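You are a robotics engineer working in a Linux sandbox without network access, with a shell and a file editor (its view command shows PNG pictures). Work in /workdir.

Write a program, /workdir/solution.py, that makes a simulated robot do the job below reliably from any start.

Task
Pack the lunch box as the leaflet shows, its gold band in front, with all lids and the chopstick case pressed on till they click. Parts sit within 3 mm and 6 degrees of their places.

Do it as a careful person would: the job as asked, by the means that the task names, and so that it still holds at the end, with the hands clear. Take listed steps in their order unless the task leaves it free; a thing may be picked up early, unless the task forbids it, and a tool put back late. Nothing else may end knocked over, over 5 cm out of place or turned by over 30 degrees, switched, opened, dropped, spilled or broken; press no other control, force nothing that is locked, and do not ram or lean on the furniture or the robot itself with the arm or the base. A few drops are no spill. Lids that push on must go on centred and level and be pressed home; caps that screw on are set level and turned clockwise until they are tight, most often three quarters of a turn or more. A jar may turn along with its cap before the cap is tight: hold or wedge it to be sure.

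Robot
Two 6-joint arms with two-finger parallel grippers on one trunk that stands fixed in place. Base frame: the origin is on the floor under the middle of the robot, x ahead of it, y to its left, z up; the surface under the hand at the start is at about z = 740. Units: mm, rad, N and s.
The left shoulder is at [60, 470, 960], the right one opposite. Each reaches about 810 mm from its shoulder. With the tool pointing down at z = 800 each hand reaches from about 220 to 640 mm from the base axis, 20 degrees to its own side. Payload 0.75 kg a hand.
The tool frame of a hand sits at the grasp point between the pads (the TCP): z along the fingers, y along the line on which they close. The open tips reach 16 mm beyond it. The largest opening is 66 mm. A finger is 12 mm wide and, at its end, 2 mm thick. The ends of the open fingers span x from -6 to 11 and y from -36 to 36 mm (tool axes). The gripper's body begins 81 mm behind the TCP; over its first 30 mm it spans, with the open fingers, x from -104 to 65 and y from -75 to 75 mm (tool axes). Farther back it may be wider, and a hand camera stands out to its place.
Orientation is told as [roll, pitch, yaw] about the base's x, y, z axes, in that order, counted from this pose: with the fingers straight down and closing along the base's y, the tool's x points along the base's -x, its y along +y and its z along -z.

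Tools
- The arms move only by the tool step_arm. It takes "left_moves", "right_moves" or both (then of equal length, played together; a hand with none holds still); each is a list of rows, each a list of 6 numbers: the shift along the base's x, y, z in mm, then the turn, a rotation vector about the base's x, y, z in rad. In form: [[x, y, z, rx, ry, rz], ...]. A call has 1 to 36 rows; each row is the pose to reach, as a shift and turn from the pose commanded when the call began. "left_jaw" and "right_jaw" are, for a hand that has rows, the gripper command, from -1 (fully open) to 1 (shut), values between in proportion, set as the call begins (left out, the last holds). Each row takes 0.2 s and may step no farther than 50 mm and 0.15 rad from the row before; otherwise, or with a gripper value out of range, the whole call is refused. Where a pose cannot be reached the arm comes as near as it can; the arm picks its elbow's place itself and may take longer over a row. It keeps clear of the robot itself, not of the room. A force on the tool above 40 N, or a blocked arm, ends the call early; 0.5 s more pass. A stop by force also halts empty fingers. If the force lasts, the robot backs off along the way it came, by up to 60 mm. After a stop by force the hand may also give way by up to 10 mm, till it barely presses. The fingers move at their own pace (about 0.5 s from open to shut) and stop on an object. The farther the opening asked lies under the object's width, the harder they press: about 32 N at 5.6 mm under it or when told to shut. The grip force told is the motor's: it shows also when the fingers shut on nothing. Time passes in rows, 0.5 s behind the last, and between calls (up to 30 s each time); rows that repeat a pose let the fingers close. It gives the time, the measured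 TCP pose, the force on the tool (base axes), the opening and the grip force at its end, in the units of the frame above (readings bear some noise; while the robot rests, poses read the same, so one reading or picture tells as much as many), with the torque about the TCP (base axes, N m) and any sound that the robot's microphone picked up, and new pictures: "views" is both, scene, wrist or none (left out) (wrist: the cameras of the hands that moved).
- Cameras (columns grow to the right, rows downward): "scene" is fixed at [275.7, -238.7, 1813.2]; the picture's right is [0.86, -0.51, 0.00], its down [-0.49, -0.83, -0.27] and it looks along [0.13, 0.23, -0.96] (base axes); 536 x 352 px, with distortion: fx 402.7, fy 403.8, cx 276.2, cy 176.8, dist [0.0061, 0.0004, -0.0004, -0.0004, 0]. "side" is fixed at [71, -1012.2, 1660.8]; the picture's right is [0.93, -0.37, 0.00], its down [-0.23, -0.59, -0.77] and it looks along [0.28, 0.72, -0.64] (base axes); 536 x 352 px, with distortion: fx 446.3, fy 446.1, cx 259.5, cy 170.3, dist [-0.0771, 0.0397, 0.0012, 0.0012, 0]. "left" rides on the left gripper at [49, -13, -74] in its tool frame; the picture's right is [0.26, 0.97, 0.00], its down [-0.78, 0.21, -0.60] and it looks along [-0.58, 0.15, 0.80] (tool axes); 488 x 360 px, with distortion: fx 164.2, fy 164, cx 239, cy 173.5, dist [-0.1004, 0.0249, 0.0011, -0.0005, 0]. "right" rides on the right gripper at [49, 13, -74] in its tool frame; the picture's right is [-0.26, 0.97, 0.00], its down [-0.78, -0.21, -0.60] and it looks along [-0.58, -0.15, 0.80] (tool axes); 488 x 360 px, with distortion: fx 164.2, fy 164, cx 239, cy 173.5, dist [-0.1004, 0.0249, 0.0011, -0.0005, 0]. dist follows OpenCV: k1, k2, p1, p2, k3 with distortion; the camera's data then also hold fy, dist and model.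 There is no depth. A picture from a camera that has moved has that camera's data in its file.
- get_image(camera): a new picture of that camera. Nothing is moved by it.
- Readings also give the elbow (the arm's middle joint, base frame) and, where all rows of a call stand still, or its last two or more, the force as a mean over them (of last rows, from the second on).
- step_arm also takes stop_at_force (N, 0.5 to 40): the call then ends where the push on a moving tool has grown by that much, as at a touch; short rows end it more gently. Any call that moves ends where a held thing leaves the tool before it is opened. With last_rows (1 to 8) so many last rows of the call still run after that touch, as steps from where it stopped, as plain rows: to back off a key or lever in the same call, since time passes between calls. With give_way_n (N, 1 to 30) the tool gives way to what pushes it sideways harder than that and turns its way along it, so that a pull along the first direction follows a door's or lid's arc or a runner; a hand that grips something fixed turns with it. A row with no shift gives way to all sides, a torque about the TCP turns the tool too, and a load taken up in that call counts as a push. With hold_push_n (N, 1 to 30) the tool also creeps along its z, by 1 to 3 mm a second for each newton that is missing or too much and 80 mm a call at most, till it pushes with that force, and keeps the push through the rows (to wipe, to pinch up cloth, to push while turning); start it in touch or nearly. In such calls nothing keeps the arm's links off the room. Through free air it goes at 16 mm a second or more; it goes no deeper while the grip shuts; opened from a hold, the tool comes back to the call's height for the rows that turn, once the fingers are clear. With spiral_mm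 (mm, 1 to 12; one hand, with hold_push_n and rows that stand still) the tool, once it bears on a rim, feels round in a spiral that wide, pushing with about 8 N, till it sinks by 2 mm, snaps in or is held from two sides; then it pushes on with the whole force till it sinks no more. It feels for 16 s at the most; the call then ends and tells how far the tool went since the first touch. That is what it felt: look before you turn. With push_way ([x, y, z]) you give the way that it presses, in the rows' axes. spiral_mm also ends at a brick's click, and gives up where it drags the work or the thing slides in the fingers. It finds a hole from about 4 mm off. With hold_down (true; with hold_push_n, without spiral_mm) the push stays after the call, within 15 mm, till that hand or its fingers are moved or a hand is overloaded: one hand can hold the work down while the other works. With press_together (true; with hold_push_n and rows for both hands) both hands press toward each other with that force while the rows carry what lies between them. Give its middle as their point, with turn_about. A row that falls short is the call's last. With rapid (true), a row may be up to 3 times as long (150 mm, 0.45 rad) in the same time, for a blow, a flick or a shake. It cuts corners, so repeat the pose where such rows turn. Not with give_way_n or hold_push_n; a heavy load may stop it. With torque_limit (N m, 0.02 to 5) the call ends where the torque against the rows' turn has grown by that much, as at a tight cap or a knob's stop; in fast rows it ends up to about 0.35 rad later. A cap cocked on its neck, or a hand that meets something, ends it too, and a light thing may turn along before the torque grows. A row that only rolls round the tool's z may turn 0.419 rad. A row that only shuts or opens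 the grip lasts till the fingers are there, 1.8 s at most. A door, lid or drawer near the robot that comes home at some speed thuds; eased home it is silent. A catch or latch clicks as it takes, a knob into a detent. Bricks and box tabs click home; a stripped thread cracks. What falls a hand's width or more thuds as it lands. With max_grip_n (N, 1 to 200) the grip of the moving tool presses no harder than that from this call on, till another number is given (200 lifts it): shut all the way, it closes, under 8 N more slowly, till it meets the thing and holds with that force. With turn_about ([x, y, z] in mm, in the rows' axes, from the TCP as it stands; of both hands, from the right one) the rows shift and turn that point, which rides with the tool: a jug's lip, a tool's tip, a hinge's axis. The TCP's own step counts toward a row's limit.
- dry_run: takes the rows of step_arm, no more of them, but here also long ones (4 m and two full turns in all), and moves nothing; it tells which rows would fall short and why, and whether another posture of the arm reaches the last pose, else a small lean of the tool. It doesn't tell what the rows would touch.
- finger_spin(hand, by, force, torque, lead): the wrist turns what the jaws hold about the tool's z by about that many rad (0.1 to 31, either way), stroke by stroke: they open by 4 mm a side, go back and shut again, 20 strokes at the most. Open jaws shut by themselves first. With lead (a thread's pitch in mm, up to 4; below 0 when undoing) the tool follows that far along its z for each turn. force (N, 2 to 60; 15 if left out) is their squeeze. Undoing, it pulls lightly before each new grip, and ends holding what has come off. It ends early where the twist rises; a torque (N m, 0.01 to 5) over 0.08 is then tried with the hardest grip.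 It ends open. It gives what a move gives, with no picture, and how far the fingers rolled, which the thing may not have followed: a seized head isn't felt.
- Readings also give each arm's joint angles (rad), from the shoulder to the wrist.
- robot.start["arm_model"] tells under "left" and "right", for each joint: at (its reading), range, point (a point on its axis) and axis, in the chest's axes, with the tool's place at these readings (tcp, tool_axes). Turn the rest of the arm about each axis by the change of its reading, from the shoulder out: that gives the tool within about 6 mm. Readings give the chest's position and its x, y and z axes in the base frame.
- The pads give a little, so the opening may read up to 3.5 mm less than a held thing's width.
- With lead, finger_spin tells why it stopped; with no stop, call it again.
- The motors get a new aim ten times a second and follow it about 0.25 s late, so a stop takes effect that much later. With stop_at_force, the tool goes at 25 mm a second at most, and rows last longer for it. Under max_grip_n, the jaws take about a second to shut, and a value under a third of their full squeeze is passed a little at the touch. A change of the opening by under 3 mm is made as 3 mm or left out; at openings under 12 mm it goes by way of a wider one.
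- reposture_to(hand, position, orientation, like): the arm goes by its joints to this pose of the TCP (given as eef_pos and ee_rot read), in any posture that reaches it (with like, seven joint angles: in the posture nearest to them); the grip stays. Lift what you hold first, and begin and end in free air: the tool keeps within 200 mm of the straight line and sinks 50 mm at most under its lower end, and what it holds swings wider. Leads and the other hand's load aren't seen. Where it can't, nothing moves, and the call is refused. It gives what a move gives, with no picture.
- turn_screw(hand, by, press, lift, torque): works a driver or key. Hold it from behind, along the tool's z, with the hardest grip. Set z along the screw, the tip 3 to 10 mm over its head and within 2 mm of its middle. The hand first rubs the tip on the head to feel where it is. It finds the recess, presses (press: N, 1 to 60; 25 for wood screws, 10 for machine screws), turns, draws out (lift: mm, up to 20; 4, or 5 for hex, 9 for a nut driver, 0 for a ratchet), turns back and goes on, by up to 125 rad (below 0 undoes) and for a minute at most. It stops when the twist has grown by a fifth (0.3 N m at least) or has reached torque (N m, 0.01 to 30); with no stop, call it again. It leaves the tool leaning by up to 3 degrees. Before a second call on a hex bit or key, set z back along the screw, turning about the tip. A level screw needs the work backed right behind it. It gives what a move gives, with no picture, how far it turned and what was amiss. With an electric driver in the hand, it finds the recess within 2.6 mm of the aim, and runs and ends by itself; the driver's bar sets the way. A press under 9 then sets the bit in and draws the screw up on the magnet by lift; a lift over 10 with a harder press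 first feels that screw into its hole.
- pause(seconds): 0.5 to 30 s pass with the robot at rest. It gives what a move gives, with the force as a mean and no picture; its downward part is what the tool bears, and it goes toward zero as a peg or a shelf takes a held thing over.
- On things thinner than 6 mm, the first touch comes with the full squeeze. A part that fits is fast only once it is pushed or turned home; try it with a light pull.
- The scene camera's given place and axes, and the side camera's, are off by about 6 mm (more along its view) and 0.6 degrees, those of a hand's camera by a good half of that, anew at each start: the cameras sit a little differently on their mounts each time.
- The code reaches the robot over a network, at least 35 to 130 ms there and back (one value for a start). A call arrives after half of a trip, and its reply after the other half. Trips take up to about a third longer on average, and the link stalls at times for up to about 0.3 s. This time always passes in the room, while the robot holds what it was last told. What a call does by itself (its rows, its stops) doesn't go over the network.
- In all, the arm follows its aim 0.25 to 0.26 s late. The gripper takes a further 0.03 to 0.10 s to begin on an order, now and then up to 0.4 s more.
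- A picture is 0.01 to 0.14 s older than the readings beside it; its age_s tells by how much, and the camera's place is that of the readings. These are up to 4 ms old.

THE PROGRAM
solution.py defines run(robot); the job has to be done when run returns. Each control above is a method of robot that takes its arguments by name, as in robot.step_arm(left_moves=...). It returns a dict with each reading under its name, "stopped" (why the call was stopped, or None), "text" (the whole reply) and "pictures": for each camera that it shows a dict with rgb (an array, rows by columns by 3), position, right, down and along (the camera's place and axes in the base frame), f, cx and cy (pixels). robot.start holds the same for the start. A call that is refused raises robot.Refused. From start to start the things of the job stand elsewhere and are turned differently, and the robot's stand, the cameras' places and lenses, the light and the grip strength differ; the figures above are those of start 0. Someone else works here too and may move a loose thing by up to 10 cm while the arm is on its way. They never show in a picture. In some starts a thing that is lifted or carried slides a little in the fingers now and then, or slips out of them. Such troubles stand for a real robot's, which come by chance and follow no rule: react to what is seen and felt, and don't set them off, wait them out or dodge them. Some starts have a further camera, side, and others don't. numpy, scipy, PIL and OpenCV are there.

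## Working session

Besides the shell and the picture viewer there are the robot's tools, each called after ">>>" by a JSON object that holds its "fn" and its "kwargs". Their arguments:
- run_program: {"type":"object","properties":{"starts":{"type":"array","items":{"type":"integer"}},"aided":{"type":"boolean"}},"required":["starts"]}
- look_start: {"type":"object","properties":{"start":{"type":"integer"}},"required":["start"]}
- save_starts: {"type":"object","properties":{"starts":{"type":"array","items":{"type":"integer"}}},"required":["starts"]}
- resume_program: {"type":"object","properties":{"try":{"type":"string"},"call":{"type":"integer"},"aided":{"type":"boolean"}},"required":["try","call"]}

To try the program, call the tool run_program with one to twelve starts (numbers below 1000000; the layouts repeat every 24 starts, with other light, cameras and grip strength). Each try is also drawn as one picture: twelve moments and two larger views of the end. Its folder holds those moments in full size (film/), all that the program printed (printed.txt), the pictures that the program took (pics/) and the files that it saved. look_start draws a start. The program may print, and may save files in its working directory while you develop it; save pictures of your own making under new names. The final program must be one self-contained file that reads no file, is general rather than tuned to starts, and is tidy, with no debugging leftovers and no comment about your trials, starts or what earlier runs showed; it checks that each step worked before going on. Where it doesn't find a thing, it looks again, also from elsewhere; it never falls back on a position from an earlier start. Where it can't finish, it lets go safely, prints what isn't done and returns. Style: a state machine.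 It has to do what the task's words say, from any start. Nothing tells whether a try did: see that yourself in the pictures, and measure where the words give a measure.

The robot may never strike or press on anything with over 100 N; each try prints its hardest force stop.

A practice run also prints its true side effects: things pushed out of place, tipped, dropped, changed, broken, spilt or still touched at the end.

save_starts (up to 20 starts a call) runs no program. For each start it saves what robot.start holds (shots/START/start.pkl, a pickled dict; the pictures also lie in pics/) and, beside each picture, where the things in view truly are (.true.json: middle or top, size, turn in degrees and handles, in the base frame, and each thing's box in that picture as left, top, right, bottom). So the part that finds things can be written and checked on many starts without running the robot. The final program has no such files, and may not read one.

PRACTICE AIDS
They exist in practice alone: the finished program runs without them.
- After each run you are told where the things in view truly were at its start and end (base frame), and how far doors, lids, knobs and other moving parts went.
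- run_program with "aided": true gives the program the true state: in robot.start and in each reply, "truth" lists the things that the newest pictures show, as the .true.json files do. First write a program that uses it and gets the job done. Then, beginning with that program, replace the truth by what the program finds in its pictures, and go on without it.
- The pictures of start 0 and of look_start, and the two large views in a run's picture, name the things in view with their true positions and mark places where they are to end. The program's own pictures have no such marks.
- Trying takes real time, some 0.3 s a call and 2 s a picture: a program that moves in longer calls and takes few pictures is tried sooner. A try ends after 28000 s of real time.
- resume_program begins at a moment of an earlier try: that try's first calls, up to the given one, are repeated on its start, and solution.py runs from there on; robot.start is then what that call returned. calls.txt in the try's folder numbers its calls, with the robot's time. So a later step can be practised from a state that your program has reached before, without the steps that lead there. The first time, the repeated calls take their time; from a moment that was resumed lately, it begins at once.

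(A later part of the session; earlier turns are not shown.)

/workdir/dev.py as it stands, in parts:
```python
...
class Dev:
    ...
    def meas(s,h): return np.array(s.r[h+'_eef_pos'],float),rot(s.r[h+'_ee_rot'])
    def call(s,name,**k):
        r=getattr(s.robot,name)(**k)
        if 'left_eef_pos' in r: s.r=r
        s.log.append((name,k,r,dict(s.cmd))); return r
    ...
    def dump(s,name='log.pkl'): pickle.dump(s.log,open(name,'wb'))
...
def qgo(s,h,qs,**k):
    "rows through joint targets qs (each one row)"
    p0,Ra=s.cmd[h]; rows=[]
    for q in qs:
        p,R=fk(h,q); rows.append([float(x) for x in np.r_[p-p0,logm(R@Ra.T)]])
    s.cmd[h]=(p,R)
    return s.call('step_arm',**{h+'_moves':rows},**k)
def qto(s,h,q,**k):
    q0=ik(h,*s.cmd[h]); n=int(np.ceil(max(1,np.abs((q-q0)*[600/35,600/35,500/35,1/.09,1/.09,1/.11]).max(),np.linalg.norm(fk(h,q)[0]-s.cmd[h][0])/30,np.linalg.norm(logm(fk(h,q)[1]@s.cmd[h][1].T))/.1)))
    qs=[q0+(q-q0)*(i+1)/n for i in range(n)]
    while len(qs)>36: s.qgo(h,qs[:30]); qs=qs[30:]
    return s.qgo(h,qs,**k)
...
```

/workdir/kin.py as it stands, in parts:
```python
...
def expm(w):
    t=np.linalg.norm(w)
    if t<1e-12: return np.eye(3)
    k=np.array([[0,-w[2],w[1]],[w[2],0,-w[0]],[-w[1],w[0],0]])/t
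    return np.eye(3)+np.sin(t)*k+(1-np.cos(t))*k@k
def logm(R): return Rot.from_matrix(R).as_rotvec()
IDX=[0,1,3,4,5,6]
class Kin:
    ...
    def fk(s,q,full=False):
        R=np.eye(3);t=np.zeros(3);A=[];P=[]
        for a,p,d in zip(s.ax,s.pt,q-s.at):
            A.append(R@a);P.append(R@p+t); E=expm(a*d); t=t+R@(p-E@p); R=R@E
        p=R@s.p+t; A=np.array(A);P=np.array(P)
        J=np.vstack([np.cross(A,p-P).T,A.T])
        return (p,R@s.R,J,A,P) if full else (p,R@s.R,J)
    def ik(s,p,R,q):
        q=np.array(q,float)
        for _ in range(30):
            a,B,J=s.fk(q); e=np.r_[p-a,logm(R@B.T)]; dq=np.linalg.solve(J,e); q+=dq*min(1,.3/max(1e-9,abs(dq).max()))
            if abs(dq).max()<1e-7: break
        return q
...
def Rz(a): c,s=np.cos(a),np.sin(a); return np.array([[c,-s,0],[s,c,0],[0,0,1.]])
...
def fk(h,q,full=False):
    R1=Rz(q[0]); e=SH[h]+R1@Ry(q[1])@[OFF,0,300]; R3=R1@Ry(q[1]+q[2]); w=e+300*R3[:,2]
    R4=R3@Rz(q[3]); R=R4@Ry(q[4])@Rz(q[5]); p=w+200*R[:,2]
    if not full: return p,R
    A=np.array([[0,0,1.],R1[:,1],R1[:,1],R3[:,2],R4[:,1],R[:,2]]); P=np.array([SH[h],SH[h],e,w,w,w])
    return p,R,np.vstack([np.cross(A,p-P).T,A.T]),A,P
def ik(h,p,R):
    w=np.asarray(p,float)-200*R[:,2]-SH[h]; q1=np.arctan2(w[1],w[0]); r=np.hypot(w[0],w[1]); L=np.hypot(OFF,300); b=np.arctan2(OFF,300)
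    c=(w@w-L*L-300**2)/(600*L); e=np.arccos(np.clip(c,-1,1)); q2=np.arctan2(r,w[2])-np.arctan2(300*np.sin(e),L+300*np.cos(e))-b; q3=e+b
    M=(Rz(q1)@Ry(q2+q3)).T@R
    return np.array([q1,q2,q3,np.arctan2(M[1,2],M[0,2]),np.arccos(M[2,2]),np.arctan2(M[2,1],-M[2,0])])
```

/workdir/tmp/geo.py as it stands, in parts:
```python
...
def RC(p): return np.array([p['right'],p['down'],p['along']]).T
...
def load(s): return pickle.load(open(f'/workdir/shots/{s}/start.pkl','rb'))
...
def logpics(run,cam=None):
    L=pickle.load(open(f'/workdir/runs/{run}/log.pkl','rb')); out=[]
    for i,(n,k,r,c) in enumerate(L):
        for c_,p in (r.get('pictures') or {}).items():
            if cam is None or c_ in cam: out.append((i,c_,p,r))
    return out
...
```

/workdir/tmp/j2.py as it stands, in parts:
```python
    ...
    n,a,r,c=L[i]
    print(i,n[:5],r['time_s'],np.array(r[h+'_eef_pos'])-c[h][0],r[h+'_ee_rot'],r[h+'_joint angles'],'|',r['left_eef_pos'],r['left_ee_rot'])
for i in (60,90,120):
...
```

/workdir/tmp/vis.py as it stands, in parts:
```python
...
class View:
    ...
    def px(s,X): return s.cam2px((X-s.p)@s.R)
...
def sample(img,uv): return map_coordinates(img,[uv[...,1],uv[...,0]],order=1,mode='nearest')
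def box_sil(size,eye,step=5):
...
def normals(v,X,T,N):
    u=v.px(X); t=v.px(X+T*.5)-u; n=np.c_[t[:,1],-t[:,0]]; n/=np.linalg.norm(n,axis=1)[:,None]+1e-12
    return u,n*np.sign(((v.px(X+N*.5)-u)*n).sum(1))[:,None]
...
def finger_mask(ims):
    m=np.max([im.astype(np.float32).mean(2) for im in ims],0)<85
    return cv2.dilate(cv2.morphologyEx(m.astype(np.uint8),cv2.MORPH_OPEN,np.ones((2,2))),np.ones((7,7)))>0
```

View /workdir/tmp/e_008_start9_right.png

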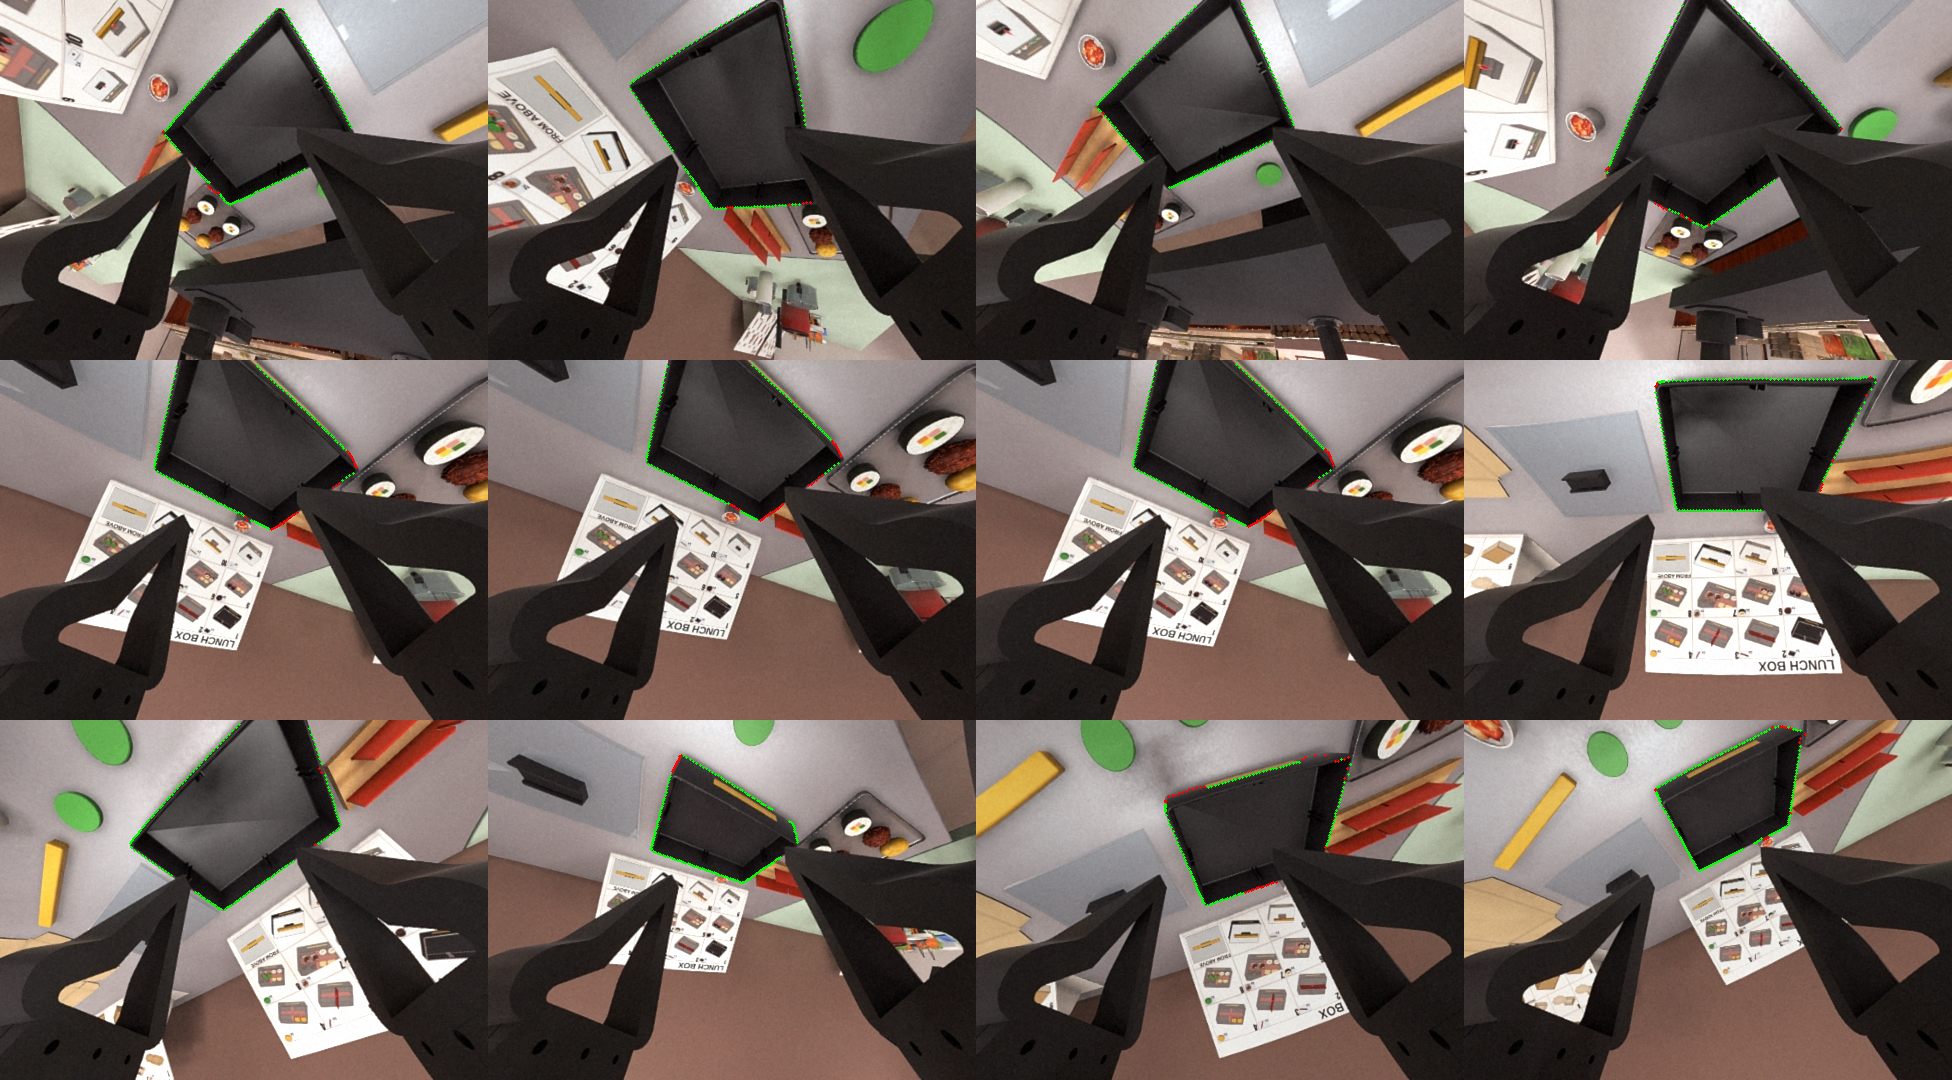

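```bash
cd /workdir/tmp; cat > e2.py <<'E'
from geo import *
from vis import *
from scipy.optimize import least_squares
np.set_printoptions(suppress=True,precision=2,linewidth=170)
out=pickle.load(open('e1.pkl','rb'))
Rb=Rz(np.radians(-90)); tb=np.r_[448,20,740.]
def rot(r): return Rot.from_euler('xyz',r).as_matrix()@np.diag([-1.,1,-1])
def edges(v,size):
    g=cv2.GaussianBlur(v.rgb.astype(np.float32).mean(2),(0,0),.6)
    P,T,N=box_sil(size,(v.p-tb)@Rb); top=P[:,2]>53; P,T,N=P[top],T[top],N[top]
    X=P@Rb.T+tb; u,n=normals(v,X,T@Rb.T,N@Rb.T); c=(X-v.p)@v.R
    ok=(np.hypot(c[:,0],c[:,1])<2.2*c[:,2])&(u[:,0]>5)&(u[:,0]<v.W-6)&(u[:,1]>5)&(u[:,1]<v.H-6)
    ds=np.arange(-4,4.01,.5); S=u[:,None]+ds[None,:,None]*n[:,None]; pr=sample(g,S); ok&=~(sample(v.mask.astype(np.float32),S)>0).any(1)
    gr=pr[:,2:]-pr[:,:-2]; j=np.clip(gr.argmax(1),1,gr.shape[1]-2); i=np.arange(len(j)); a,b,c_=gr[i,j-1],gr[i,j],gr[i,j+1]
    d=ds[1:-1][j]+.5*np.clip(.5*(a-c_)/np.minimum(a-2*b+c_,-1e-6),-1,1); ok&=(b>25)&(pr[:,-1]>110)&(pr[:,0]<70)
    ok&=~((N[:,1]<0)&(abs(P[:,0])<70))
    return P[ok],N[ok],n[ok],(u+d[:,None]*n)[ok]
data={}
for (run,h),D in out.items():
    P=logpics(run,(h,)); M=finger_mask([p[2]['rgb'] for p in P]); L=[]
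    for d,(i,_,p,r) in list(zip(D,P))[1:]:
        v=View(p); v.mask=M; v.p,v.R=d['p'],d['R']; E=edges(v,(228,173,54))
        tp=np.array(r[h+'_eef_pos']); 
        # tool from camera pose (finer than ee_rot)
        cam=np.array([49,13 if h=='right' else -13,-74.]); tR=rot(r[h+'_ee_rot'])
        L.append(dict(i=i,v=v,E=E,p0=d['p0'],R0=d['R0'],q=ik(h,tp,tR),tp=tp,tR=tR))
    data[run,h]=L
    print(run,h,np.mean([(l['p0']-l['tp'])@l['tR'] for l in L],0),np.std([(l['p0']-l['tp'])@l['tR'] for l in L],0)); print(np.round(np.mean([l['tR'].T@l['R0'] for l in L],0),4))
pickle.dump(data,open('e2.pkl','wb'))
E
python e2.py
cat > e3.py <<'E'
from geo import *
from vis import *
from scipy.optimize import least_squares
np.set_printoptions(suppress=True,precision=2,linewidth=170)
data=pickle.load(open('e2.pkl','rb'))
Rb=Rz(np.radians(-90)); tb=np.r_[448,20,740.]
def grav(h,q):
    p,R,J,A,P=fk(h,q,True); out=np.zeros(6)
    for m,c,n in ((1.0,(P[1]+P[2])/2,2),(1.0,(P[2]+P[3])/2,3),(1.2,P[3]+R@[10,0,90],6)):
        out[:n]+=np.einsum('ij,ij->i',A[:n],np.cross(c-P[:n],[0,0,-9.81*m]))/1000
    return out
for (run,h),L in data.items():
    for l in L: l['g']=grav(h,l['q']); l['J']=fk(h,l['q'])
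    def res(x,each=False):
        out=[]
        for l in L:
            dq=(x[:6]+x[12:18]*l['g'])*1e-3; p1,R1=fk(h,l['q']+dq); p0,R0=l['J']; E=R1@R0.T; v=l['v']
            v.p=p1+E@(l['p0']-p0)+R1@x[6:9]; v.R=expm(R1@x[9:12]*1e-3)@E@l['R0']
            P,N,n,tg=l['E']; X=(P+N*x[18:21]+np.r_[x[21:23],0])@Rb.T+tb
            out.append(((v.px(X)-tg)*n).sum(1))
        return out if each else np.r_[np.concatenate(out)*.2,x[:6]/40,x[6:9]/4,x[9:12]/8,x[12:18]/20,x[18:21]/1,x[21:23]/.5]
    s=least_squares(res,np.zeros(23),loss='soft_l1',f_scale=1,max_nfev=30); x=s.x
    print(run,h,'dq',x[:6],'cam',x[6:12],'k',x[12:18],'box',x[18:])
    print(np.array([np.sqrt(np.mean(r**2)) for r in res(x,True)]))
E
time python e3.py
```

```text
008_start9 left [ 48.6  -12.64 -73.95] [0.42 0.26 0.19]
[[ 0.26 -0.78 -0.58]
 [ 0.97  0.2   0.15]
 [ 0.   -0.6   0.8 ]]
008_start9 right [ 48.36  12.49 -73.96] [1.06 0.66 0.26]
[[-0.26 -0.78 -0.58]
 [ 0.97 -0.21 -0.15]
 [ 0.   -0.6   0.8 ]]
008_start33 left [ 48.64 -13.07 -73.92] [0.38 0.19 0.17]
[[ 0.26 -0.78 -0.58]
 [ 0.97  0.21  0.15]
 [-0.   -0.6   0.8 ]]
008_start33 right [ 48.75  13.15 -74.29] [1.02 0.61 0.22]
[[-0.26 -0.78 -0.58]
 [ 0.97 -0.2  -0.15]
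 [-0.   -0.6   0.8 ]]
008_start9 left dq [-12.39  26.19  -2.4   57.26  42.32 -27.38] cam [-5.61 -0.03  4.88 -3.06 -4.72 -0.78] k [-0.   -1.25 -4.52 -4.68  5.62  3.66] box [-0.13 -0.19 -0.06 -0.16 -0.19]
[0.3  0.38 0.14 0.19 0.49 0.46 0.34 0.22 0.17 0.27 0.32 0.2  0.28 0.39 0.48 0.89 0.93 0.26 0.96 0.69 0.96 0.71 0.23 0.37 0.32 0.38 0.37 0.36 0.28 0.16 0.36 0.68 0.27
 0.3  0.32 0.24]
008_start9 right dq [ -4.33   0.04  15.56  13.59 -11.66  -0.56] cam [-1.57 -1.41  2.04 -1.02 -4.24  0.17] k [-0.    0.05 -1.41 -6.86 -5.68  0.82] box [-0.07 -0.19 -0.02  0.01 -0.02]
[0.23 0.29 0.16 0.41 0.42 0.21 0.2  0.31 0.24 0.23 0.18 0.39 0.16 0.22 0.33 0.18 0.28 0.25 0.24 0.2  0.24 0.22 0.37 0.23 0.2  0.48 0.48 0.44 0.39 0.37 0.17 0.53 0.68
 0.32 0.24 0.58]
008_start33 left dq [-11.15  11.79  10.88  56.67  36.5  -27.11] cam [ 2.33 -0.14 -0.72 -0.27  0.33 -0.98] k [ 0.   -0.62 -5.21 -4.01  8.37  1.72] box [-0.18 -0.13 -0.1  -0.08 -0.06]
[0.82 0.44 0.12 0.3  0.27 0.38 0.39 0.68  nan 0.17 0.45 0.23 0.31 0.32 0.57 0.75 0.77 0.31 0.54 0.21 0.56 0.31 0.22 0.4  0.29 0.39 0.45 0.48 0.22 0.1  0.34 0.46 0.21
 0.29 0.24 0.25]
008_start33 right dq [ -8.86 -10.6   16.31  13.3  -14.88  -4.24] cam [ 2.15  1.23 -3.4  -2.33 -3.85 -0.31] k [ 0.    0.32 -0.45  0.72  0.32  0.33] box [-0.13 -0.35 -0.13 -0.01 -0.03]
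[0.34 0.39 0.2  0.2  0.45 0.29 0.14 0.52 0.19 0.19 0.19 0.32 0.31 0.37 0.28 0.15 0.18 0.18 0.23 0.2  0.17 0.27 0.32 0.29 0.3  0.44 0.53 0.35 0.18 0.25 0.21 0.19 0.23
 0.95 0.78 0.37]
numpy/_core/fromnumeric.py:3860: RuntimeWarning: Mean of empty slice.
  return _methods._mean(a, axis=axis, dtype=dtype,
numpy/_core/_methods.py:144: RuntimeWarning: invalid value encountered in scalar divide
  ret = ret.dtype.type(ret / rcount)

real	0m5.602s
user	0m10.294s
sys	0m0.117s
```

```bash
cd /workdir/tmp; cat > e4.py <<'E'
from geo import *
from vis import *
np.set_printoptions(suppress=True,precision=2,linewidth=170)
data=pickle.load(open('e2.pkl','rb'))
out=pickle.load(open('e1.pkl','rb'))
for key in [('008_start9','right'),('008_start9','left')]:
  h=key[1]
  L=data[key]; M=Rot.from_matrix([l['tR'].T@l['R0'] for l in L]).mean().as_matrix()
  for l,d in list(zip(L,out[key][1:]))[:18]:
    qr=np.array(d['r'][h+'_joint angles'])[IDX]
    print(l['i'],(l['p0']-l['tp'])@l['tR'],logm(l['tR'].T@l['R0']@M.T)*1000,l['q'],(abs(qr)-abs(l['q']))*1000)
print(L[0]['p0'],d['r']['text'][:1500])
E
python e4.py
```

```text
51 [ 49.88  12.81 -73.69] [0.69 0.53 0.24] [ 0.87  0.7   0.93 -0.08  1.23 -1.81] [ 0.06 -0.38  0.27  1.48 -1.13 -0.83]
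54 [ 48.96  11.85 -73.91] [ 0.79 -1.14 -0.09] [ 1.    0.69  1.09 -0.27  1.22 -0.36] [ 0.04  0.52  1.66 -0.18 -1.98  0.37]
57 [ 49.87  12.77 -74.13] [ 0.45 -0.95  0.16] [ 0.89  0.69  0.94 -0.05  1.36 -1.95] [ 0.31  1.11 -1.02 -0.86 -0.76 -0.15]
60 [ 50.04  12.35 -74.27] [0.52 0.16 0.21] [ 0.82  0.99  0.56  0.02  1.49 -1.65] [ 0.92  0.81 -0.77 -2.41 -0.83  1.1 ]
63 [ 48.3   11.74 -73.6 ] [-0.48 -0.41 -0.71] [ 1.04  0.65  1.03 -0.28  1.24  0.26] [-0.28  1.06  0.16  0.52 -0.11 -0.06]
66 [ 48.18  11.59 -73.83] [0.07 0.58 0.37] [ 1.04  0.62  1.04 -0.29  1.24  0.27] [-0.03  1.18 -0.92 -0.16  1.36 -1.59]
69 [ 48.1   11.63 -73.55] [ 0.41 -0.3   0.41] [ 1.04  0.64  1.05 -0.29  1.23  0.27] [-1.02  0.35 -0.52 -0.54 -0.01 -0.66]
72 [ 47.52  12.07 -73.88] [ 0.08  0.45 -0.58] [ 0.94  0.72  0.83 -0.16  1.51  0.7 ] [-1.38  1.5   0.38 -0.14  1.03 -2.09]
75 [ 47.18  13.07 -73.87] [-0.91  0.58 -0.11] [ 0.97  0.8   0.77 -0.1   1.39  1.39] [-0.4  -0.99  2.39 -1.61 -1.08 -0.94]
78 [ 48.11  11.86 -73.55] [1.12 0.48 0.39] [ 1.19  0.26  1.62 -0.41  0.94  0.58] [ 0.98  1.19 -0.75  1.38  0.89  0.19]
81 [ 47.16  12.2  -74.  ] [-0.67  0.37 -0.95] [ 0.93  0.4   1.5  -0.05  0.98  0.92] [-1.3  -0.12  0.35 -1.84 -0.29 -3.66]
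84 [ 47.27  12.51 -73.6 ] [ 0.42 -1.04 -0.45] [ 1.07  0.12  1.74 -0.32  0.89  1.33] [ 0.11  0.38 -0.56  0.13  0.21 -1.34]
87 [ 47.37  12.42 -73.56] [-0.81  0.5   0.56] [ 1.08  0.11  1.74 -0.33  0.9   1.35] [-0.43 -0.03  1.78 -1.1  -1.4  -0.98]
90 [ 47.52  12.59 -73.89] [-0.43  0.37  1.23] [ 1.07  0.12  1.75 -0.33  0.88  1.33] [-0.72 -0.05  0.54 -1.64 -0.23 -1.32]
93 [ 47.34  12.42 -73.98] [-0.32  0.58 -0.13] [ 0.94  0.4   1.53 -0.1   0.74  1.14] [-0.5   0.57 -0.39 -2.51  1.26 -4.36]
96 [ 49.81  12.78 -74.22] [ 0.39  0.3  -0.27] [ 0.78  0.75  0.8   0.1   1.45 -2.09] [ 1.21  0.08  0.55 -0.31 -2.22  0.66]
100 [ 47.68  13.39 -74.52] [0.27 0.33 0.87] [0.83 0.75 0.72 0.03 1.57 1.86] [-0.37 -1.05  1.09  0.8  -0.27 -0.26]
104 [ 49.74  12.94 -74.33] [ 0.89  0.51 -0.45] [ 0.77  0.57  1.27  0.32  1.   -2.31] [ 0.37 -0.6   1.11  0.72 -1.21  1.07]
208 [ 48.84 -12.37 -74.29] [ 0.52  1.66 -0.01] [-0.67  0.5   1.24 -0.25  1.19  0.74] [ 1.16  0.55 -3.22 -2.08  2.16  0.6 ]
211 [ 49.01 -13.01 -73.77] [ 1.    0.57 -0.46] [-0.85  0.65  1.01  0.15  1.31  1.21] [ 0.41  0.94 -2.21 -0.04  1.12  1.24]
214 [ 49.18 -12.79 -74.26] [-0.25  0.43  0.77] [-0.97  0.22  1.76  0.22  0.74  0.5 ] [-0.52  1.07 -0.21  0.83  0.33 -0.24]
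217 [ 48.06 -12.75 -73.88] [-0.88 -0.4   0.56] [-0.79  0.46  1.25 -0.06  1.3  -1.71] [ 0.09  0.79 -0.57  1.38  0.49 -1.32]
220 [ 48.39 -12.79 -73.84] [-0.17 -0.93 -0.17] [-0.92  0.46  1.26  0.04  1.31 -1.86] [ 0.43  1.41 -0.8   0.48 -0.5  -0.31]
223 [ 47.98 -12.99 -74.02] [ 0.57  0.09 -0.63] [-0.92  0.46  1.25  0.04  1.32 -1.86] [-1.22  0.53  1.15 -0.61 -1.12  0.7 ]
226 [ 48.35 -12.5  -74.24] [-0.04 -1.16  0.98] [-0.92  0.48  1.26  0.04  1.32 -1.86] [ 1.16 -0.13  0.61  0.77 -1.41 -0.54]
229 [ 48.88 -12.25 -74.15] [ 0.71  0.2  -0.1 ] [-0.8   0.52  1.09 -0.07  1.26  0.22] [0.13 0.49 0.53 1.41 0.62 1.31]
232 [ 49.21 -13.04 -73.86] [0.44 0.65 0.39] [-0.97  0.13  1.75  0.36  0.85  0.92] [ 0.02  0.83 -0.19  1.    0.39 -1.12]
235 [ 48.53 -12.59 -73.87] [-0.68 -0.56  0.35] [-0.78  0.58  1.28 -0.07  1.02 -0.52] [0.16 1.15 0.28 0.3  1.29 0.24]
238 [ 48.49 -12.37 -73.84] [ 1.47 -0.76  0.03] [-1.08  0.6   1.32  0.43  0.99 -1.92] [-0.22 -1.01  1.39  1.61 -2.62 -0.76]
241 [ 48.95 -12.39 -74.2 ] [-0.    0.93  0.27] [-0.66  0.59  1.28 -0.22  1.09  0.27] [-0.61  1.01 -0.4  -0.33  0.29  0.54]
244 [ 48.57 -12.43 -74.1 ] [-0.75  1.12  0.01] [-0.65  0.59  1.26 -0.22  1.09  0.27] [ 0.31  1.67 -2.53 -0.99  1.8   0.08]
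247 [ 48.75 -12.15 -73.77] [0.86 0.09 0.49] [-0.66  0.61  1.29 -0.22  1.08  0.26] [-1.7   1.11 -0.39  2.17  0.85  2.71]
250 [ 48.28 -13.08 -73.88] [-0.46 -0.78  0.7 ] [-0.79  0.83  0.64  0.02  1.66 -2.  ] [-0.11  1.95 -1.91 -0.25  0.27 -1.63]
253 [ 47.88 -12.8  -73.97] [ 0.76  1.09 -0.46] [-1.16  0.32  1.6   0.42  0.95 -2.74] [-0.81  0.56  0.92 -0.3  -3.92 -0.99]
256 [ 47.77 -12.97 -74.39] [-0.99  0.34  0.41] [-0.83  0.56  1.5  -0.2   0.7  -1.6 ] [-0.29 -0.45 -0.6   3.48 -0.51 -4.63]
259 [ 48.46 -12.37 -74.03] [-0.14  0.6  -0.33] [-0.77  0.57  1.13 -0.16  1.35 -0.34] [ 0.38 -0.37 -1.12 -0.04  1.24 -0.8 ]
[ 424.4  166.5 1011. ] time_s: 462.9
left_eef_pos: [418.9, 81.4, 946.4]
left_ee_rot: [-0.183, -0.035, -0.396]
left_force: [-8.6, 7.1, -1.8]
left_mean force: [-8.75, 7.75, -2.83]
left_wrist_torque: [-0.19, -0.1, 0.05]
left_gripper_width: 66.1
left_grip_force: 0.2
left_joint angles: [0.766, 0.565, 0.0, 1.133, 0.162, 1.347, 0.337]
left_elbow: [212.1, 324.1, 1181.2]
right_eef_pos: [299.8, -427.0, 1006.2]
right_ee_rot: [0.007, 0.01, 0.003]
right_force: [-0.1, -0.1, 0.0]
right_mean force: [0.15, 0.04, -0.02]
right_wrist_torque: [0.03, 0.01, 0.02]
right_gripper_width: 66.1
right_grip_force: 0.0
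right_joint angles: [0.169, -0.358, 0.0, 2.117, 0.009, 1.393, 0.164]
right_elbow: [10.9, -477.9, 1262.1]
left joints allow a turn about the tool's z of: [3.316, -2.618]
chest position: [0.1, 0.0, 960.0]
chest axes: [[1.0, 0.0, 0.0], [0.0, 1.0, 0.0], [0.0, 0.0, 1.0]]
```

```bash
cd /workdir/tmp; cat > e3.py <<'E'
from geo import *
from vis import *
from scipy.optimize import least_squares
np.set_printoptions(suppress=True,precision=2,linewidth=170)
data=pickle.load(open('e2.pkl','rb'))
Rb=Rz(np.radians(-90)); tb=np.r_[448,20,740.]
def grav(h,q):
    p,R,J,A,P=fk(h,q,True); out=np.zeros(6)
    for m,c,n in ((1.0,(P[1]+P[2])/2,2),(1.0,(P[2]+P[3])/2,3),(1.2,P[3]+R@[10,0,90],6)):
        out[:n]+=np.einsum('ij,ij->i',A[:n],np.cross(c-P[:n],[0,0,-9.81*m]))/1000
    return out
if __name__=='__main__':
 for (run,h),L in data.items():
    L=[l for l in L if len(l['E'][0])>20]
    M=Rot.from_matrix([l['tR'].T@l['R0'] for l in L]).mean().as_matrix(); cam=np.array([49,13 if h=='right' else -13,-74.]); print(np.round(M.T,4).tolist())
    for l in L: l['g']=grav(h,l['q'])
    def one(l,x,e=0):
            dq=(x[:6]+x[12:18]*l['g']+x[23:29]*np.tanh(l['g']/.08)+e)*1e-3; p1,R1=fk(h,l['q']+dq); v=l['v']
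            v.p=p1+R1@(cam+x[6:9]); v.R=R1@expm(x[9:12]*1e-3)@M
            P,N,n,tg=l['E']; X=(P+N*x[18:21]+np.r_[x[21:23],0])@Rb.T+tb
            return ((v.px(X)-tg)*n).sum(1)
    def res(x,each=False):
        out=[one(l,x) for l in L]
        return out if each else np.r_[np.concatenate(out)*.3,x[:6]/40,x[6:9]/4,x[9:12]/8,x[12:18]/20,x[18:21]/1,x[21:23]/.5,x[23:29]/10]
    s=least_squares(res,np.zeros(29),loss='soft_l1',f_scale=1,max_nfev=30); x=s.x; sd=np.sqrt(np.diag(np.linalg.inv(s.jac.T@s.jac)))
    print(run,h,'dq',x[:6],'cam',x[6:12],'k',x[12:18],'box',x[18:23],'play',x[23:]); print('sd',sd)
    print(np.array([np.sqrt(np.mean(r**2)) for r in res(x,True)]))
    if run[-1]=='9':
      for l in L[:20]:
        s=least_squares(lambda e:np.r_[one(l,x,e)/.5,e/4],np.zeros(6),loss='soft_l1'); print(l['i'],np.round(s.x,1),np.round(np.median(abs(one(l,x,s.x))),2),l['g'][1:])
E
time python e3.py
```

```text
[[0.2553, 0.9669, 0.0], [-0.7759, 0.2049, -0.5967], [-0.5769, 0.1523, 0.8025]]
008_start9 left dq [-12.06  25.36  -7.73  57.98  41.39 -28.02] cam [-6.07  0.16  4.55 -2.62 -4.83 -0.78] k [ 0.   -1.25 -3.04 -3.29  1.99  1.5 ] box [-0.29 -0.35 -0.15 -0.3  -0.45] play [ 0.    1.35 -0.47 -0.5   0.72  5.4 ]
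sd [ 1.41 13.43 14.97  1.45  3.45  8.25  0.8   0.83  1.98  2.78  2.98  7.94 20.    0.42  2.25 10.41  8.27 19.93  0.42  0.36  1.    0.6   0.73 10.    9.95  9.76  1.7   1.48
  5.55]
[0.22 0.29 0.18 0.21 0.44 0.49 0.42 0.18 0.21 0.38 0.27 0.21 0.29 0.34 0.45 0.88 0.8  0.26 0.95 0.67 0.93 0.65 0.18 0.4  0.31 0.4  0.4  0.38 0.29 0.18 0.31 0.65 0.26
 0.23 0.26 0.32]
208 [ 1.  -0.4  0.3 -0.7  1.5 -1. ] 0.07 [10.25  5.07  0.18  0.13  0.01]
211 [ 0.4  0.3 -1.6 -1.   0.5  1.3] 0.1 [11.18  5.11 -0.26  0.13 -0.02]
214 [-0.  -0.2 -0.4  0.7  1.4  1.1] 0.08 [ 8.22  4.94 -0.21  0.32 -0.04]
217 [-1.4 -0.3 -0.   1.5  0.6 -0.1] 0.11 [10.04  5.12  0.17  0.16  0.02]
220 [0.1 0.6 0.4 3.  0.6 0.3] 0.07 [10.04  5.1   0.07  0.15  0.01]
223 [-0.   0.1  0.1  3.1  0.4  0.9] 0.07 [10.05  5.1   0.07  0.15  0.01]
226 [-0.7  0.7  0.3  4.3  0.6  1.2] 0.1 [10.11  5.06  0.07  0.13  0.01]
229 [ 0.5 -0.1 -0.5 -1.1  1.1  0.2] 0.09 [10.51  5.17  0.04  0.17  0.  ]
232 [-0.3  0.2 -0.3  0.7  0.9  1.6] 0.11 [ 7.76  5.15 -0.37  0.32 -0.06]
235 [-0.6  1.  -1.   0.5 -0.7 -0.4] 0.07 [10.65  4.96  0.12  0.17  0.02]
238 [-1.1 -0.7  0.7  0.6  1.   0.5] 0.08 [10.78  5.01 -0.25  0.23  0.04]
241 [ 0.6 -0.  -0.5 -0.9  1.8 -0.5] 0.07 [10.62  4.87  0.18  0.07  0.02]
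244 [ 0.7  0.1 -1.1 -1.   1.3 -0.4] 0.11 [10.64  4.91  0.18  0.09  0.02]
247 [ 0.9 -1.1  0.8 -0.1  1.4  0.3] 0.04 [10.65  4.81  0.18  0.05  0.02]
250 [-1.9 -0.6 -1.2  0.8 -1.2  0.7] 0.11 [11.96  5.04  0.08  0.07  0.  ]
253 [-0.2 -1.7  1.   0.4  0.8  2.8] 0.16 [ 9.12  5.09 -0.26  0.33  0.05]
256 [-0.2  0.5 -1.3  0.9  1.4  2. ] 0.14 [10.37  4.84  0.22  0.39  0.04]
259 [ 0.1 -0.5 -0.4 -0.   1.3 -1.3] 0.09 [10.54  4.96  0.21 -0.01  0.02]
262 [-0.7  1.5 -0.7  3.6 -0.2 -0. ] 0.12 [10.35  4.76  0.04  0.14  0.02]
265 [-1.3 -0.  -0.5  3.5  1.2 -0.4] 0.1 [10.27  4.83  0.04  0.16  0.02]
[[-0.2566, 0.9665, 0.0002], [-0.7756, -0.2058, -0.5967], [-0.5767, -0.1533, 0.8024]]
008_start9 right dq [ -6.48   1.7   23.28  14.05 -11.01  -2.69] cam [-1.82 -1.8   2.13 -1.89 -5.03  0.13] k [ 0.   -0.09 -3.41 -5.61 -4.17  0.53] box [-0.02 -0.16 -0.01  0.07 -0.13] play [-0.    0.11  1.27 -0.26 -0.55  1.73]
sd [ 1.11 13.89 18.38  1.44  4.3   8.06  0.67  0.7   2.09  2.23  2.47  7.82 20.    0.43  3.2   8.15  6.52 19.78  0.39  0.36  0.97  0.48  0.5  10.    9.72  9.94  1.5   1.81
  4.62]
[0.21 0.19 0.17 0.3  0.45 0.31 0.2  0.32 0.17 0.31 0.19 0.39 0.19 0.24 0.27 0.19 0.2  0.21 0.21 0.21 0.24 0.2  0.26 0.23 0.19 0.49 0.49 0.45 0.33 0.4  0.19 0.55 0.65
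 0.35 0.27 0.51]
51 [ 0.6 -0.2 -0.  -0.9 -0.1  1.7] 0.06 [11.65  5.31  0.19  0.31  0.03]
54 [ 0.4  0.4 -0.9 -1.2  0.8  1.4] 0.08 [11.22  4.94  0.3   0.03  0.03]
57 [-0.1 -0.9  0.2  0.8  0.6  0.9] 0.06 [11.46  5.2   0.16  0.2   0.01]
60 [ 0.5  0.9 -0.2 -0.8 -0.9  1.1] 0.08 [12.63  5.11  0.1   0.11  0.01]
63 [ 1.3 -0.2  0.2 -1.   0.5 -0.1] 0.08 [11.16  5.09  0.26  0.11  0.03]
66 [ 0.2 -0.   0.3 -0.9  0.7 -0.1] 0.08 [11.02  5.13  0.26  0.13  0.02]
69 [ 0.7 -0.7  0.2 -0.8  0.6 -0.5] 0.08 [11.09  5.1   0.27  0.11  0.03]
72 [ 0.4  0.9 -0.7 -1.7 -0.6 -1.1] 0.09 [11.42  4.99  0.1  -0.01  0.01]
75 [ 1.2  0.2  0.2 -2.2 -0.6  0.3] 0.1 [11.96  5.17 -0.01  0.17 -0.02]
78 [ 1.  -1.9  1.1  0.4  2.1  0.3] 0.1 [8.58 5.02 0.29 0.2  0.02]
81 [-0.   0.7 -0.5 -1.5 -0.3  0.3] 0.09 [ 9.47  4.95 -0.05  0.21 -0.02]
84 [ 0.5 -0.3 -0.  -1.3  0.8 -0.5] 0.1 [ 7.71  5.17  0.15  0.34 -0.03]
87 [ 0.7 -0.8  0.4  0.7  0.8  0.6] 0.09 [ 7.62  5.21  0.16  0.36 -0.03]
90 [ 0.7 -1.2  0.2  0.6  1.1  0.9] 0.1 [ 7.68  5.15  0.15  0.34 -0.03]
93 [ 0.6  0.5  0.4 -2.8 -1.4 -0.7] 0.08 [ 9.66  5.12 -0.03  0.43 -0.04]
96 [-0.2 -0.8  0.4  0.5 -0.3  0.1] 0.06 [11.76  5.21 -0.01  0.2   0.02]
100 [ 1.  -0.9 -0.2 -1.2  0.4  0.9] 0.1 [11.7   5.12 -0.14  0.14 -0.01]
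104 [ 0.1 -0.1 -0.   0.1 -0.4  0.4] 0.09 [10.82  5.21 -0.18  0.36  0.05]
107 [ 0.   0.2  0.3  0.3 -0.5 -0. ] 0.08 [10.89  5.13  0.13  0.37  0.04]
110 [-0.   0.1  0.4 -0.1 -0.6 -0.9] 0.11 [10.9   5.14  0.13  0.37  0.04]
[[0.2569, 0.9664, -0.0003], [-0.7755, 0.206, -0.5968], [-0.5767, 0.1536, 0.8024]]
008_start33 left dq [-11.12  12.94  13.82  56.46  36.22 -27.12] cam [ 1.88 -0.09 -1.64 -0.25  0.04 -0.98] k [ 0.   -0.64 -6.11 -1.13  3.69  1.72] box [-0.04 -0.04 -0.16 -0.15 -0.08] play [-0.    0.77  0.82 -0.91  1.05  6.14]
sd [ 2.2  17.33 21.43  3.17  8.09  9.01  1.49  1.36  2.81  4.49  5.3   7.96 20.    0.78  3.56 14.73 14.74 20.01  0.62  0.56  1.01  0.52  0.51 10.    9.81  9.85  2.99  3.05
  8.23]
[0.39 0.16 0.31 0.26 0.33 0.23 0.69 0.41 0.25 0.32 0.75 0.35 0.46 0.49 0.23 0.33 0.41 0.4  0.2  0.2  0.49 0.27 0.27]
[[-0.2551, 0.9669, -0.0004], [-0.7758, -0.2049, -0.5967], [-0.5771, -0.1519, 0.8024]]
008_start33 right dq [ -6.62  -9.11  15.48  13.53 -13.77  -2.19] cam [ 2.14  1.2  -4.11 -1.8  -5.09 -0.21] k [ 0.    0.29 -0.52 -1.13 -1.38 -0.04] box [ 0.07 -0.22 -0.18 -0.02 -0.03] play [-0.   -0.56  0.91  0.03 -0.25  0.11]
sd [ 1.19 15.09 19.09  1.7   5.14  8.12  0.78  0.81  2.47  2.6   2.82  7.81 20.    0.5   3.6   8.96  7.37 19.78  0.44  0.42  1.01  0.49  0.48 10.    9.77  9.85  1.72  1.84
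  5.1 ]
[0.32 0.32 0.24 0.25 0.46 0.23 0.16 0.51 0.17 0.22 0.21 0.35 0.33 0.39 0.29 0.17 0.17 0.21 0.24 0.25 0.18 0.29 0.33 0.12 0.43 0.52 0.34 0.25 0.3  0.2  0.18 0.24 0.96
 0.78 0.35]
real	0m6.130s
user	0m11.221s
sys	0m0.110s
```

```bash
cd /workdir/tmp; cat > e5.py <<'E'
from geo import *
from vis import *
np.set_printoptions(suppress=True,precision=2,linewidth=170)
def rot(r): return Rot.from_euler('xyz',r).as_matrix()@np.diag([-1.,1,-1])
for run in ('008_start9','008_start33'):
  L=pickle.load(open(f'/workdir/runs/{run}/log.pkl','rb'))
  for h in ('left','right'):
    E=[];C=[];Q=[]
    for n,k,r,c in L:
        if 'left_eef_pos' not in r: continue
        p=np.array(r[h+'_eef_pos']);R=rot(r[h+'_ee_rot']); q=ik(h,p,R); qr=np.array(r[h+'_joint angles'])[IDX]
        Q.append((q,qr))
    Q=np.array(Q); sg=np.sign((Q[:,0]*Q[:,1]).sum(0)); print(h,sg)
    for n,k,r,c in L:
        if 'left_eef_pos' not in r: continue
        p=np.array(r[h+'_eef_pos']);R=rot(r[h+'_ee_rot']);qr=np.array(r[h+'_joint angles'])[IDX]*sg
        p2,R2=fk(h,qr); E.append(np.r_[p-p2,logm(R@R2.T)*1000])
        if h in (r.get('pictures') or {}):
            pc=r['pictures'][h]; C.append((np.array(pc['position']),Rot.from_matrix(RC(pc)).as_matrix(),p,R,p2,R2))
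    E=np.unique(np.array(E),axis=0); print(' eef-fk mean',E.mean(0),'sd',E.std(0))
    for nm,a,b in (('eef',2,3),('joint',4,5)):
        A=np.vstack([np.c_[np.eye(3),c[b]] for c in C]); y=np.concatenate([c[0]-c[a] for c in C]); x=np.linalg.lstsq(A,y,rcond=None)[0]
        M=Rot.from_matrix([c[b].T@c[1] for c in C]).mean().as_matrix()
        print(' cam vs',nm,x,(y-A@x).reshape(-1,3).std(0),np.std([logm(c[1]@(c[b]@M).T)*1000 for c in C],0))
print(L[60][2]['pictures']['right']['right'])
print([ (r['right_eef_pos'],r['right_joint angles'][:2]) for n,k,r,c in L[200:206]])
E
python e5.py
```

```text
left [-1.  1.  1. -1.  1. -1.]
 eef-fk mean [ 0.09  0.02  0.26  0.03 -0.65  0.92] sd [0.27 0.26 0.33 1.11 0.99 1.11]
 cam vs eef [  0.27   0.39  -0.45  48.65 -12.85 -74.38] [0.14 0.18 0.17] [0.69 0.57 0.49]
 cam vs joint [  0.3    0.43  -0.48  48.56 -12.89 -74.62] [0.23 0.22 0.35] [0.97 0.95 0.92]
right [1. 1. 1. 1. 1. 1.]
 eef-fk mean [ 0.    0.05  0.25  0.13 -0.41 -0.51] sd [0.3  0.25 0.33 0.96 1.26 1.14]
 cam vs eef [  1.23  -0.48   0.11  48.57  12.85 -74.03] [0.14 0.11 0.15] [0.51 0.6  0.59]
 cam vs joint [  1.19  -0.44   0.31  48.6   12.98 -74.07] [0.22 0.24 0.35] [0.75 0.55 0.78]
left [-1.  1.  1. -1.  1. -1.]
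 eef-fk mean [ 0.1  -0.02  0.26 -0.04 -0.53  0.76] sd [0.26 0.28 0.34 1.19 1.   1.07]
 cam vs eef [ -0.17  -0.38   0.06  48.6  -12.88 -73.89] [0.14 0.15 0.16] [0.81 0.59 0.6 ]
 cam vs joint [ -0.1   -0.42  -0.01  48.52 -12.92 -74.21] [0.24 0.24 0.39] [1.07 0.73 0.82]
right [1. 1. 1. 1. 1. 1.]
 eef-fk mean [ 0.03 -0.04  0.2   0.07 -0.39 -0.73] sd [0.27 0.27 0.37 1.17 1.03 0.99]
 cam vs eef [ -1.21   0.45   0.34  48.58  12.81 -73.79] [0.13 0.15 0.13] [0.63 0.57 0.64]
 cam vs joint [ -1.14   0.5    0.12  48.61  12.87 -74.24] [0.23 0.24 0.43] [1.28 0.79 0.84]
[-0.8  -0.59 -0.1 ]
[([297.8, -430.4, 1006.6], [0.161, -0.367]), ([297.8, -430.4, 1006.6], [0.161, -0.367]), ([297.8, -430.4, 1006.6], [0.161, -0.367]), ([297.8, -430.4, 1006.6], [0.161, -0.367]), ([297.8, -430.4, 1006.6], [0.161, -0.367]), ([297.8, -430.4, 1006.6], [0.161, -0.367])]
```

```bash
cd /workdir
cat > solution.py <<'E'
import sys; sys.path.insert(0,'/workdir')
from dev import *
np.set_printoptions(suppress=True,precision=1,linewidth=170)
def run(robot):
    d=Dev(robot); d.verbose=False
    f=open('fr.txt','w')
    for h,sg in (('left',1),('right',-1)):
        p=[300,sg*400,950]; r=d.call('reposture_to',hand=h,position=p,orientation=[0,0,0]); d.cmd[h]=(np.array(p,float),rot([0,0,0]))
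        print(r['time_s'],r[h+'_eef_pos'],r[h+'_ee_rot'],(ik(h,*d.cmd[h])-ik(h,*d.meas(h)))*1000,file=f)
    for h,sg in (('left',1),('right',-1)):
        rng=np.random.default_rng(1)
        for p in ([350,sg*250,880],[380,sg*20,880]):
            q=ik(h,p,rot([0,0,0])); d.qto(h,q)
            # slow staircase up and down in all joints
            for k in list(range(0,16))+list(range(16,-16,-1))+list(range(-16,1)):
                c=q+k*np.array([1.5,3,2,1.5,1.5,1.5])*1e-3; d.qgo(h,[c]); print(h,'stair',k,(ik(h,*d.meas(h))-q)*1000,file=f)
            for i in range(40):
                c=q+rng.normal(size=6)*.03; d.qto(h,c)
        d.qto(h,ik(h,[300,sg*430,1000],rot([0,0,0])))
    d.dump()
E
```

```text
(no output)
```

>>> {"fn": "run_program", "kwargs": {"starts": [9,10]}}

```text
start 9: the program ran to its end; ended at 394 s after 428 calls; force stops 0; side effects: none; picture: runs/009_start9/film.png
truly, at the start (base frame, mm): lunch box middle [448.0, 20.0, 767.0], turned -90.0 degrees; long divider middle [515.0, 282.0, 767.0], turned -82.0 degrees; short divider middle [468.0, 276.0, 767.0], turned -82.0 degrees; small croquette middle [269.0, 342.0, 757.0], turned -83.0 degrees; small croquette middle [349.0, 352.0, 757.0], turned -83.0 degrees; chicken bite middle [279.0, 274.0, 760.0], turned -83.0 degrees; chicken bite middle [358.0, 284.0, 760.0], turned -83.0 degrees; rice roll slice middle [287.0, 207.0, 755.0], turned -83.0 degrees; rice roll slice middle [367.0, 217.0, 755.0], turned -83.0 degrees; kimchi cup middle [592.0, 98.0, 754.0], turned 165.0 degrees; kimchi cup middle [233.0, -200.0, 754.0], turned 63.0 degrees; cup lid middle [282.0, -30.0, 745.0], turned 63.0 degrees; cup lid middle [298.0, -124.0, 745.0], turned 149.0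 degrees; lunch box lid middle [487.0, -251.0, 757.0], turned -88.0 degrees; chopstick case middle [317.0, -275.0, 749.0], turned -77.0 degrees; divider holder middle [491.0, 279.0, 747.0], turned -82.0 degrees
truly, at the end (base frame, mm): lunch box middle [448.0, 20.0, 767.0], turned -90.0 degrees; long divider middle [515.0, 282.0, 767.0], turned -82.0 degrees; short divider middle [468.0, 276.0, 767.0], turned -82.0 degrees; small croquette middle [269.0, 342.0, 757.0], turned -83.0 degrees; small croquette middle [349.0, 352.0, 757.0], turned -83.0 degrees; chicken bite middle [279.0, 274.0, 760.0], turned -83.0 degrees; chicken bite middle [358.0, 284.0, 760.0], turned -83.0 degrees; rice roll slice middle [287.0, 207.0, 755.0], turned -83.0 degrees; rice roll slice middle [367.0, 217.0, 755.0], turned -83.0 degrees; kimchi cup middle [592.0, 98.0, 754.0], turned 165.0 degrees; kimchi cup middle [233.0, -200.0, 754.0], turned 63.0 degrees; cup lid middle [282.0, -30.0, 745.0], turned 63.0 degrees; cup lid middle [298.0, -124.0, 745.0], turned 149.0 degrees; lunch box lid middle [487.0, -251.0, 757.0], turned -88.0 degrees; chopstick case middle [317.0, -275.0, 749.0], turned -77.0 degrees; pizza box left lid wing middle [312.0, -527.0, 741.0], turned to 0.0 degrees (shut 90.0, open 0.0)
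truly, parts that move: pizza box lid flap turns from 90 (shut) to 0 (open) degrees: 0 at the start, 0 to 0 on the way, 0 at the end; pizza box left lid wing turns from 90 (shut) to 0 (open) degrees: 0 at the start, 0 to 0 on the way, 0 at the end

start 10: the program ran to its end; ended at 379 s after 428 calls; force stops 0; side effects: none; picture: runs/009_start10/film.png
truly, at the start (base frame, mm): lunch box middle [423.0, -122.0, 767.0], turned -90.0 degrees; long divider middle [552.0, 129.0, 767.0], turned -102.0 degrees; short divider middle [505.0, 139.0, 767.0], turned -102.0 degrees; small croquette middle [309.0, 222.0, 757.0], turned -86.0 degrees; small croquette middle [389.0, 228.0, 757.0], turned -86.0 degrees; chicken bite middle [315.0, 153.0, 760.0], turned -86.0 degrees; chicken bite middle [395.0, 159.0, 760.0], turned -86.0 degrees; rice roll slice middle [320.0, 86.0, 755.0], turned -86.0 degrees; rice roll slice middle [400.0, 92.0, 755.0], turned -86.0 degrees; kimchi cup middle [267.0, -6.0, 754.0], turned -3.0 degrees; kimchi cup middle [249.0, -112.0, 754.0], turned -117.0 degrees; cup lid middle [255.0, -197.0, 745.0], turned -112.0 degrees; cup lid middle [279.0, -276.0, 745.0], turned -109.0 degrees; lunch box lid middle [481.0, -387.0, 757.0], turned -97.0 degrees; chopstick case middle [298.0, -422.0, 749.0], turned -58.0 degrees; steel food tray middle [355.0, 157.0, 745.0], turned -86.0 degrees
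truly, at the end (base frame, mm): lunch box middle [423.0, -122.0, 767.0], turned -90.0 degrees; long divider middle [552.0, 129.0, 767.0], turned -102.0 degrees; short divider middle [505.0, 139.0, 767.0], turned -102.0 degrees; small croquette middle [309.0, 222.0, 757.0], turned -86.0 degrees; small croquette middle [389.0, 228.0, 757.0], turned -86.0 degrees; chicken bite middle [315.0, 153.0, 760.0], turned -86.0 degrees; chicken bite middle [395.0, 159.0, 760.0], turned -86.0 degrees; rice roll slice middle [320.0, 86.0, 755.0], turned -86.0 degrees; rice roll slice middle [400.0, 92.0, 755.0], turned -86.0 degrees; kimchi cup middle [267.0, -6.0, 754.0], turned -3.0 degrees; kimchi cup middle [249.0, -112.0, 754.0], turned -117.0 degrees; cup lid middle [255.0, -197.0, 745.0], turned -112.0 degrees; cup lid middle [279.0, -276.0, 745.0], turned -109.0 degrees; lunch box lid middle [481.0, -387.0, 757.0], turned -97.0 degrees; chopstick case middle [298.0, -422.0, 749.0], turned -58.0 degrees; pizza box lid flap middle [408.0, -580.0, 741.0], turned to 0.0 degrees (shut 90.0, open 0.0)
truly, parts that move: pizza box lid flap turns from 90 (shut) to 0 (open) degrees: 0 at the start, 0 to 0 on the way, 0 at the end
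```

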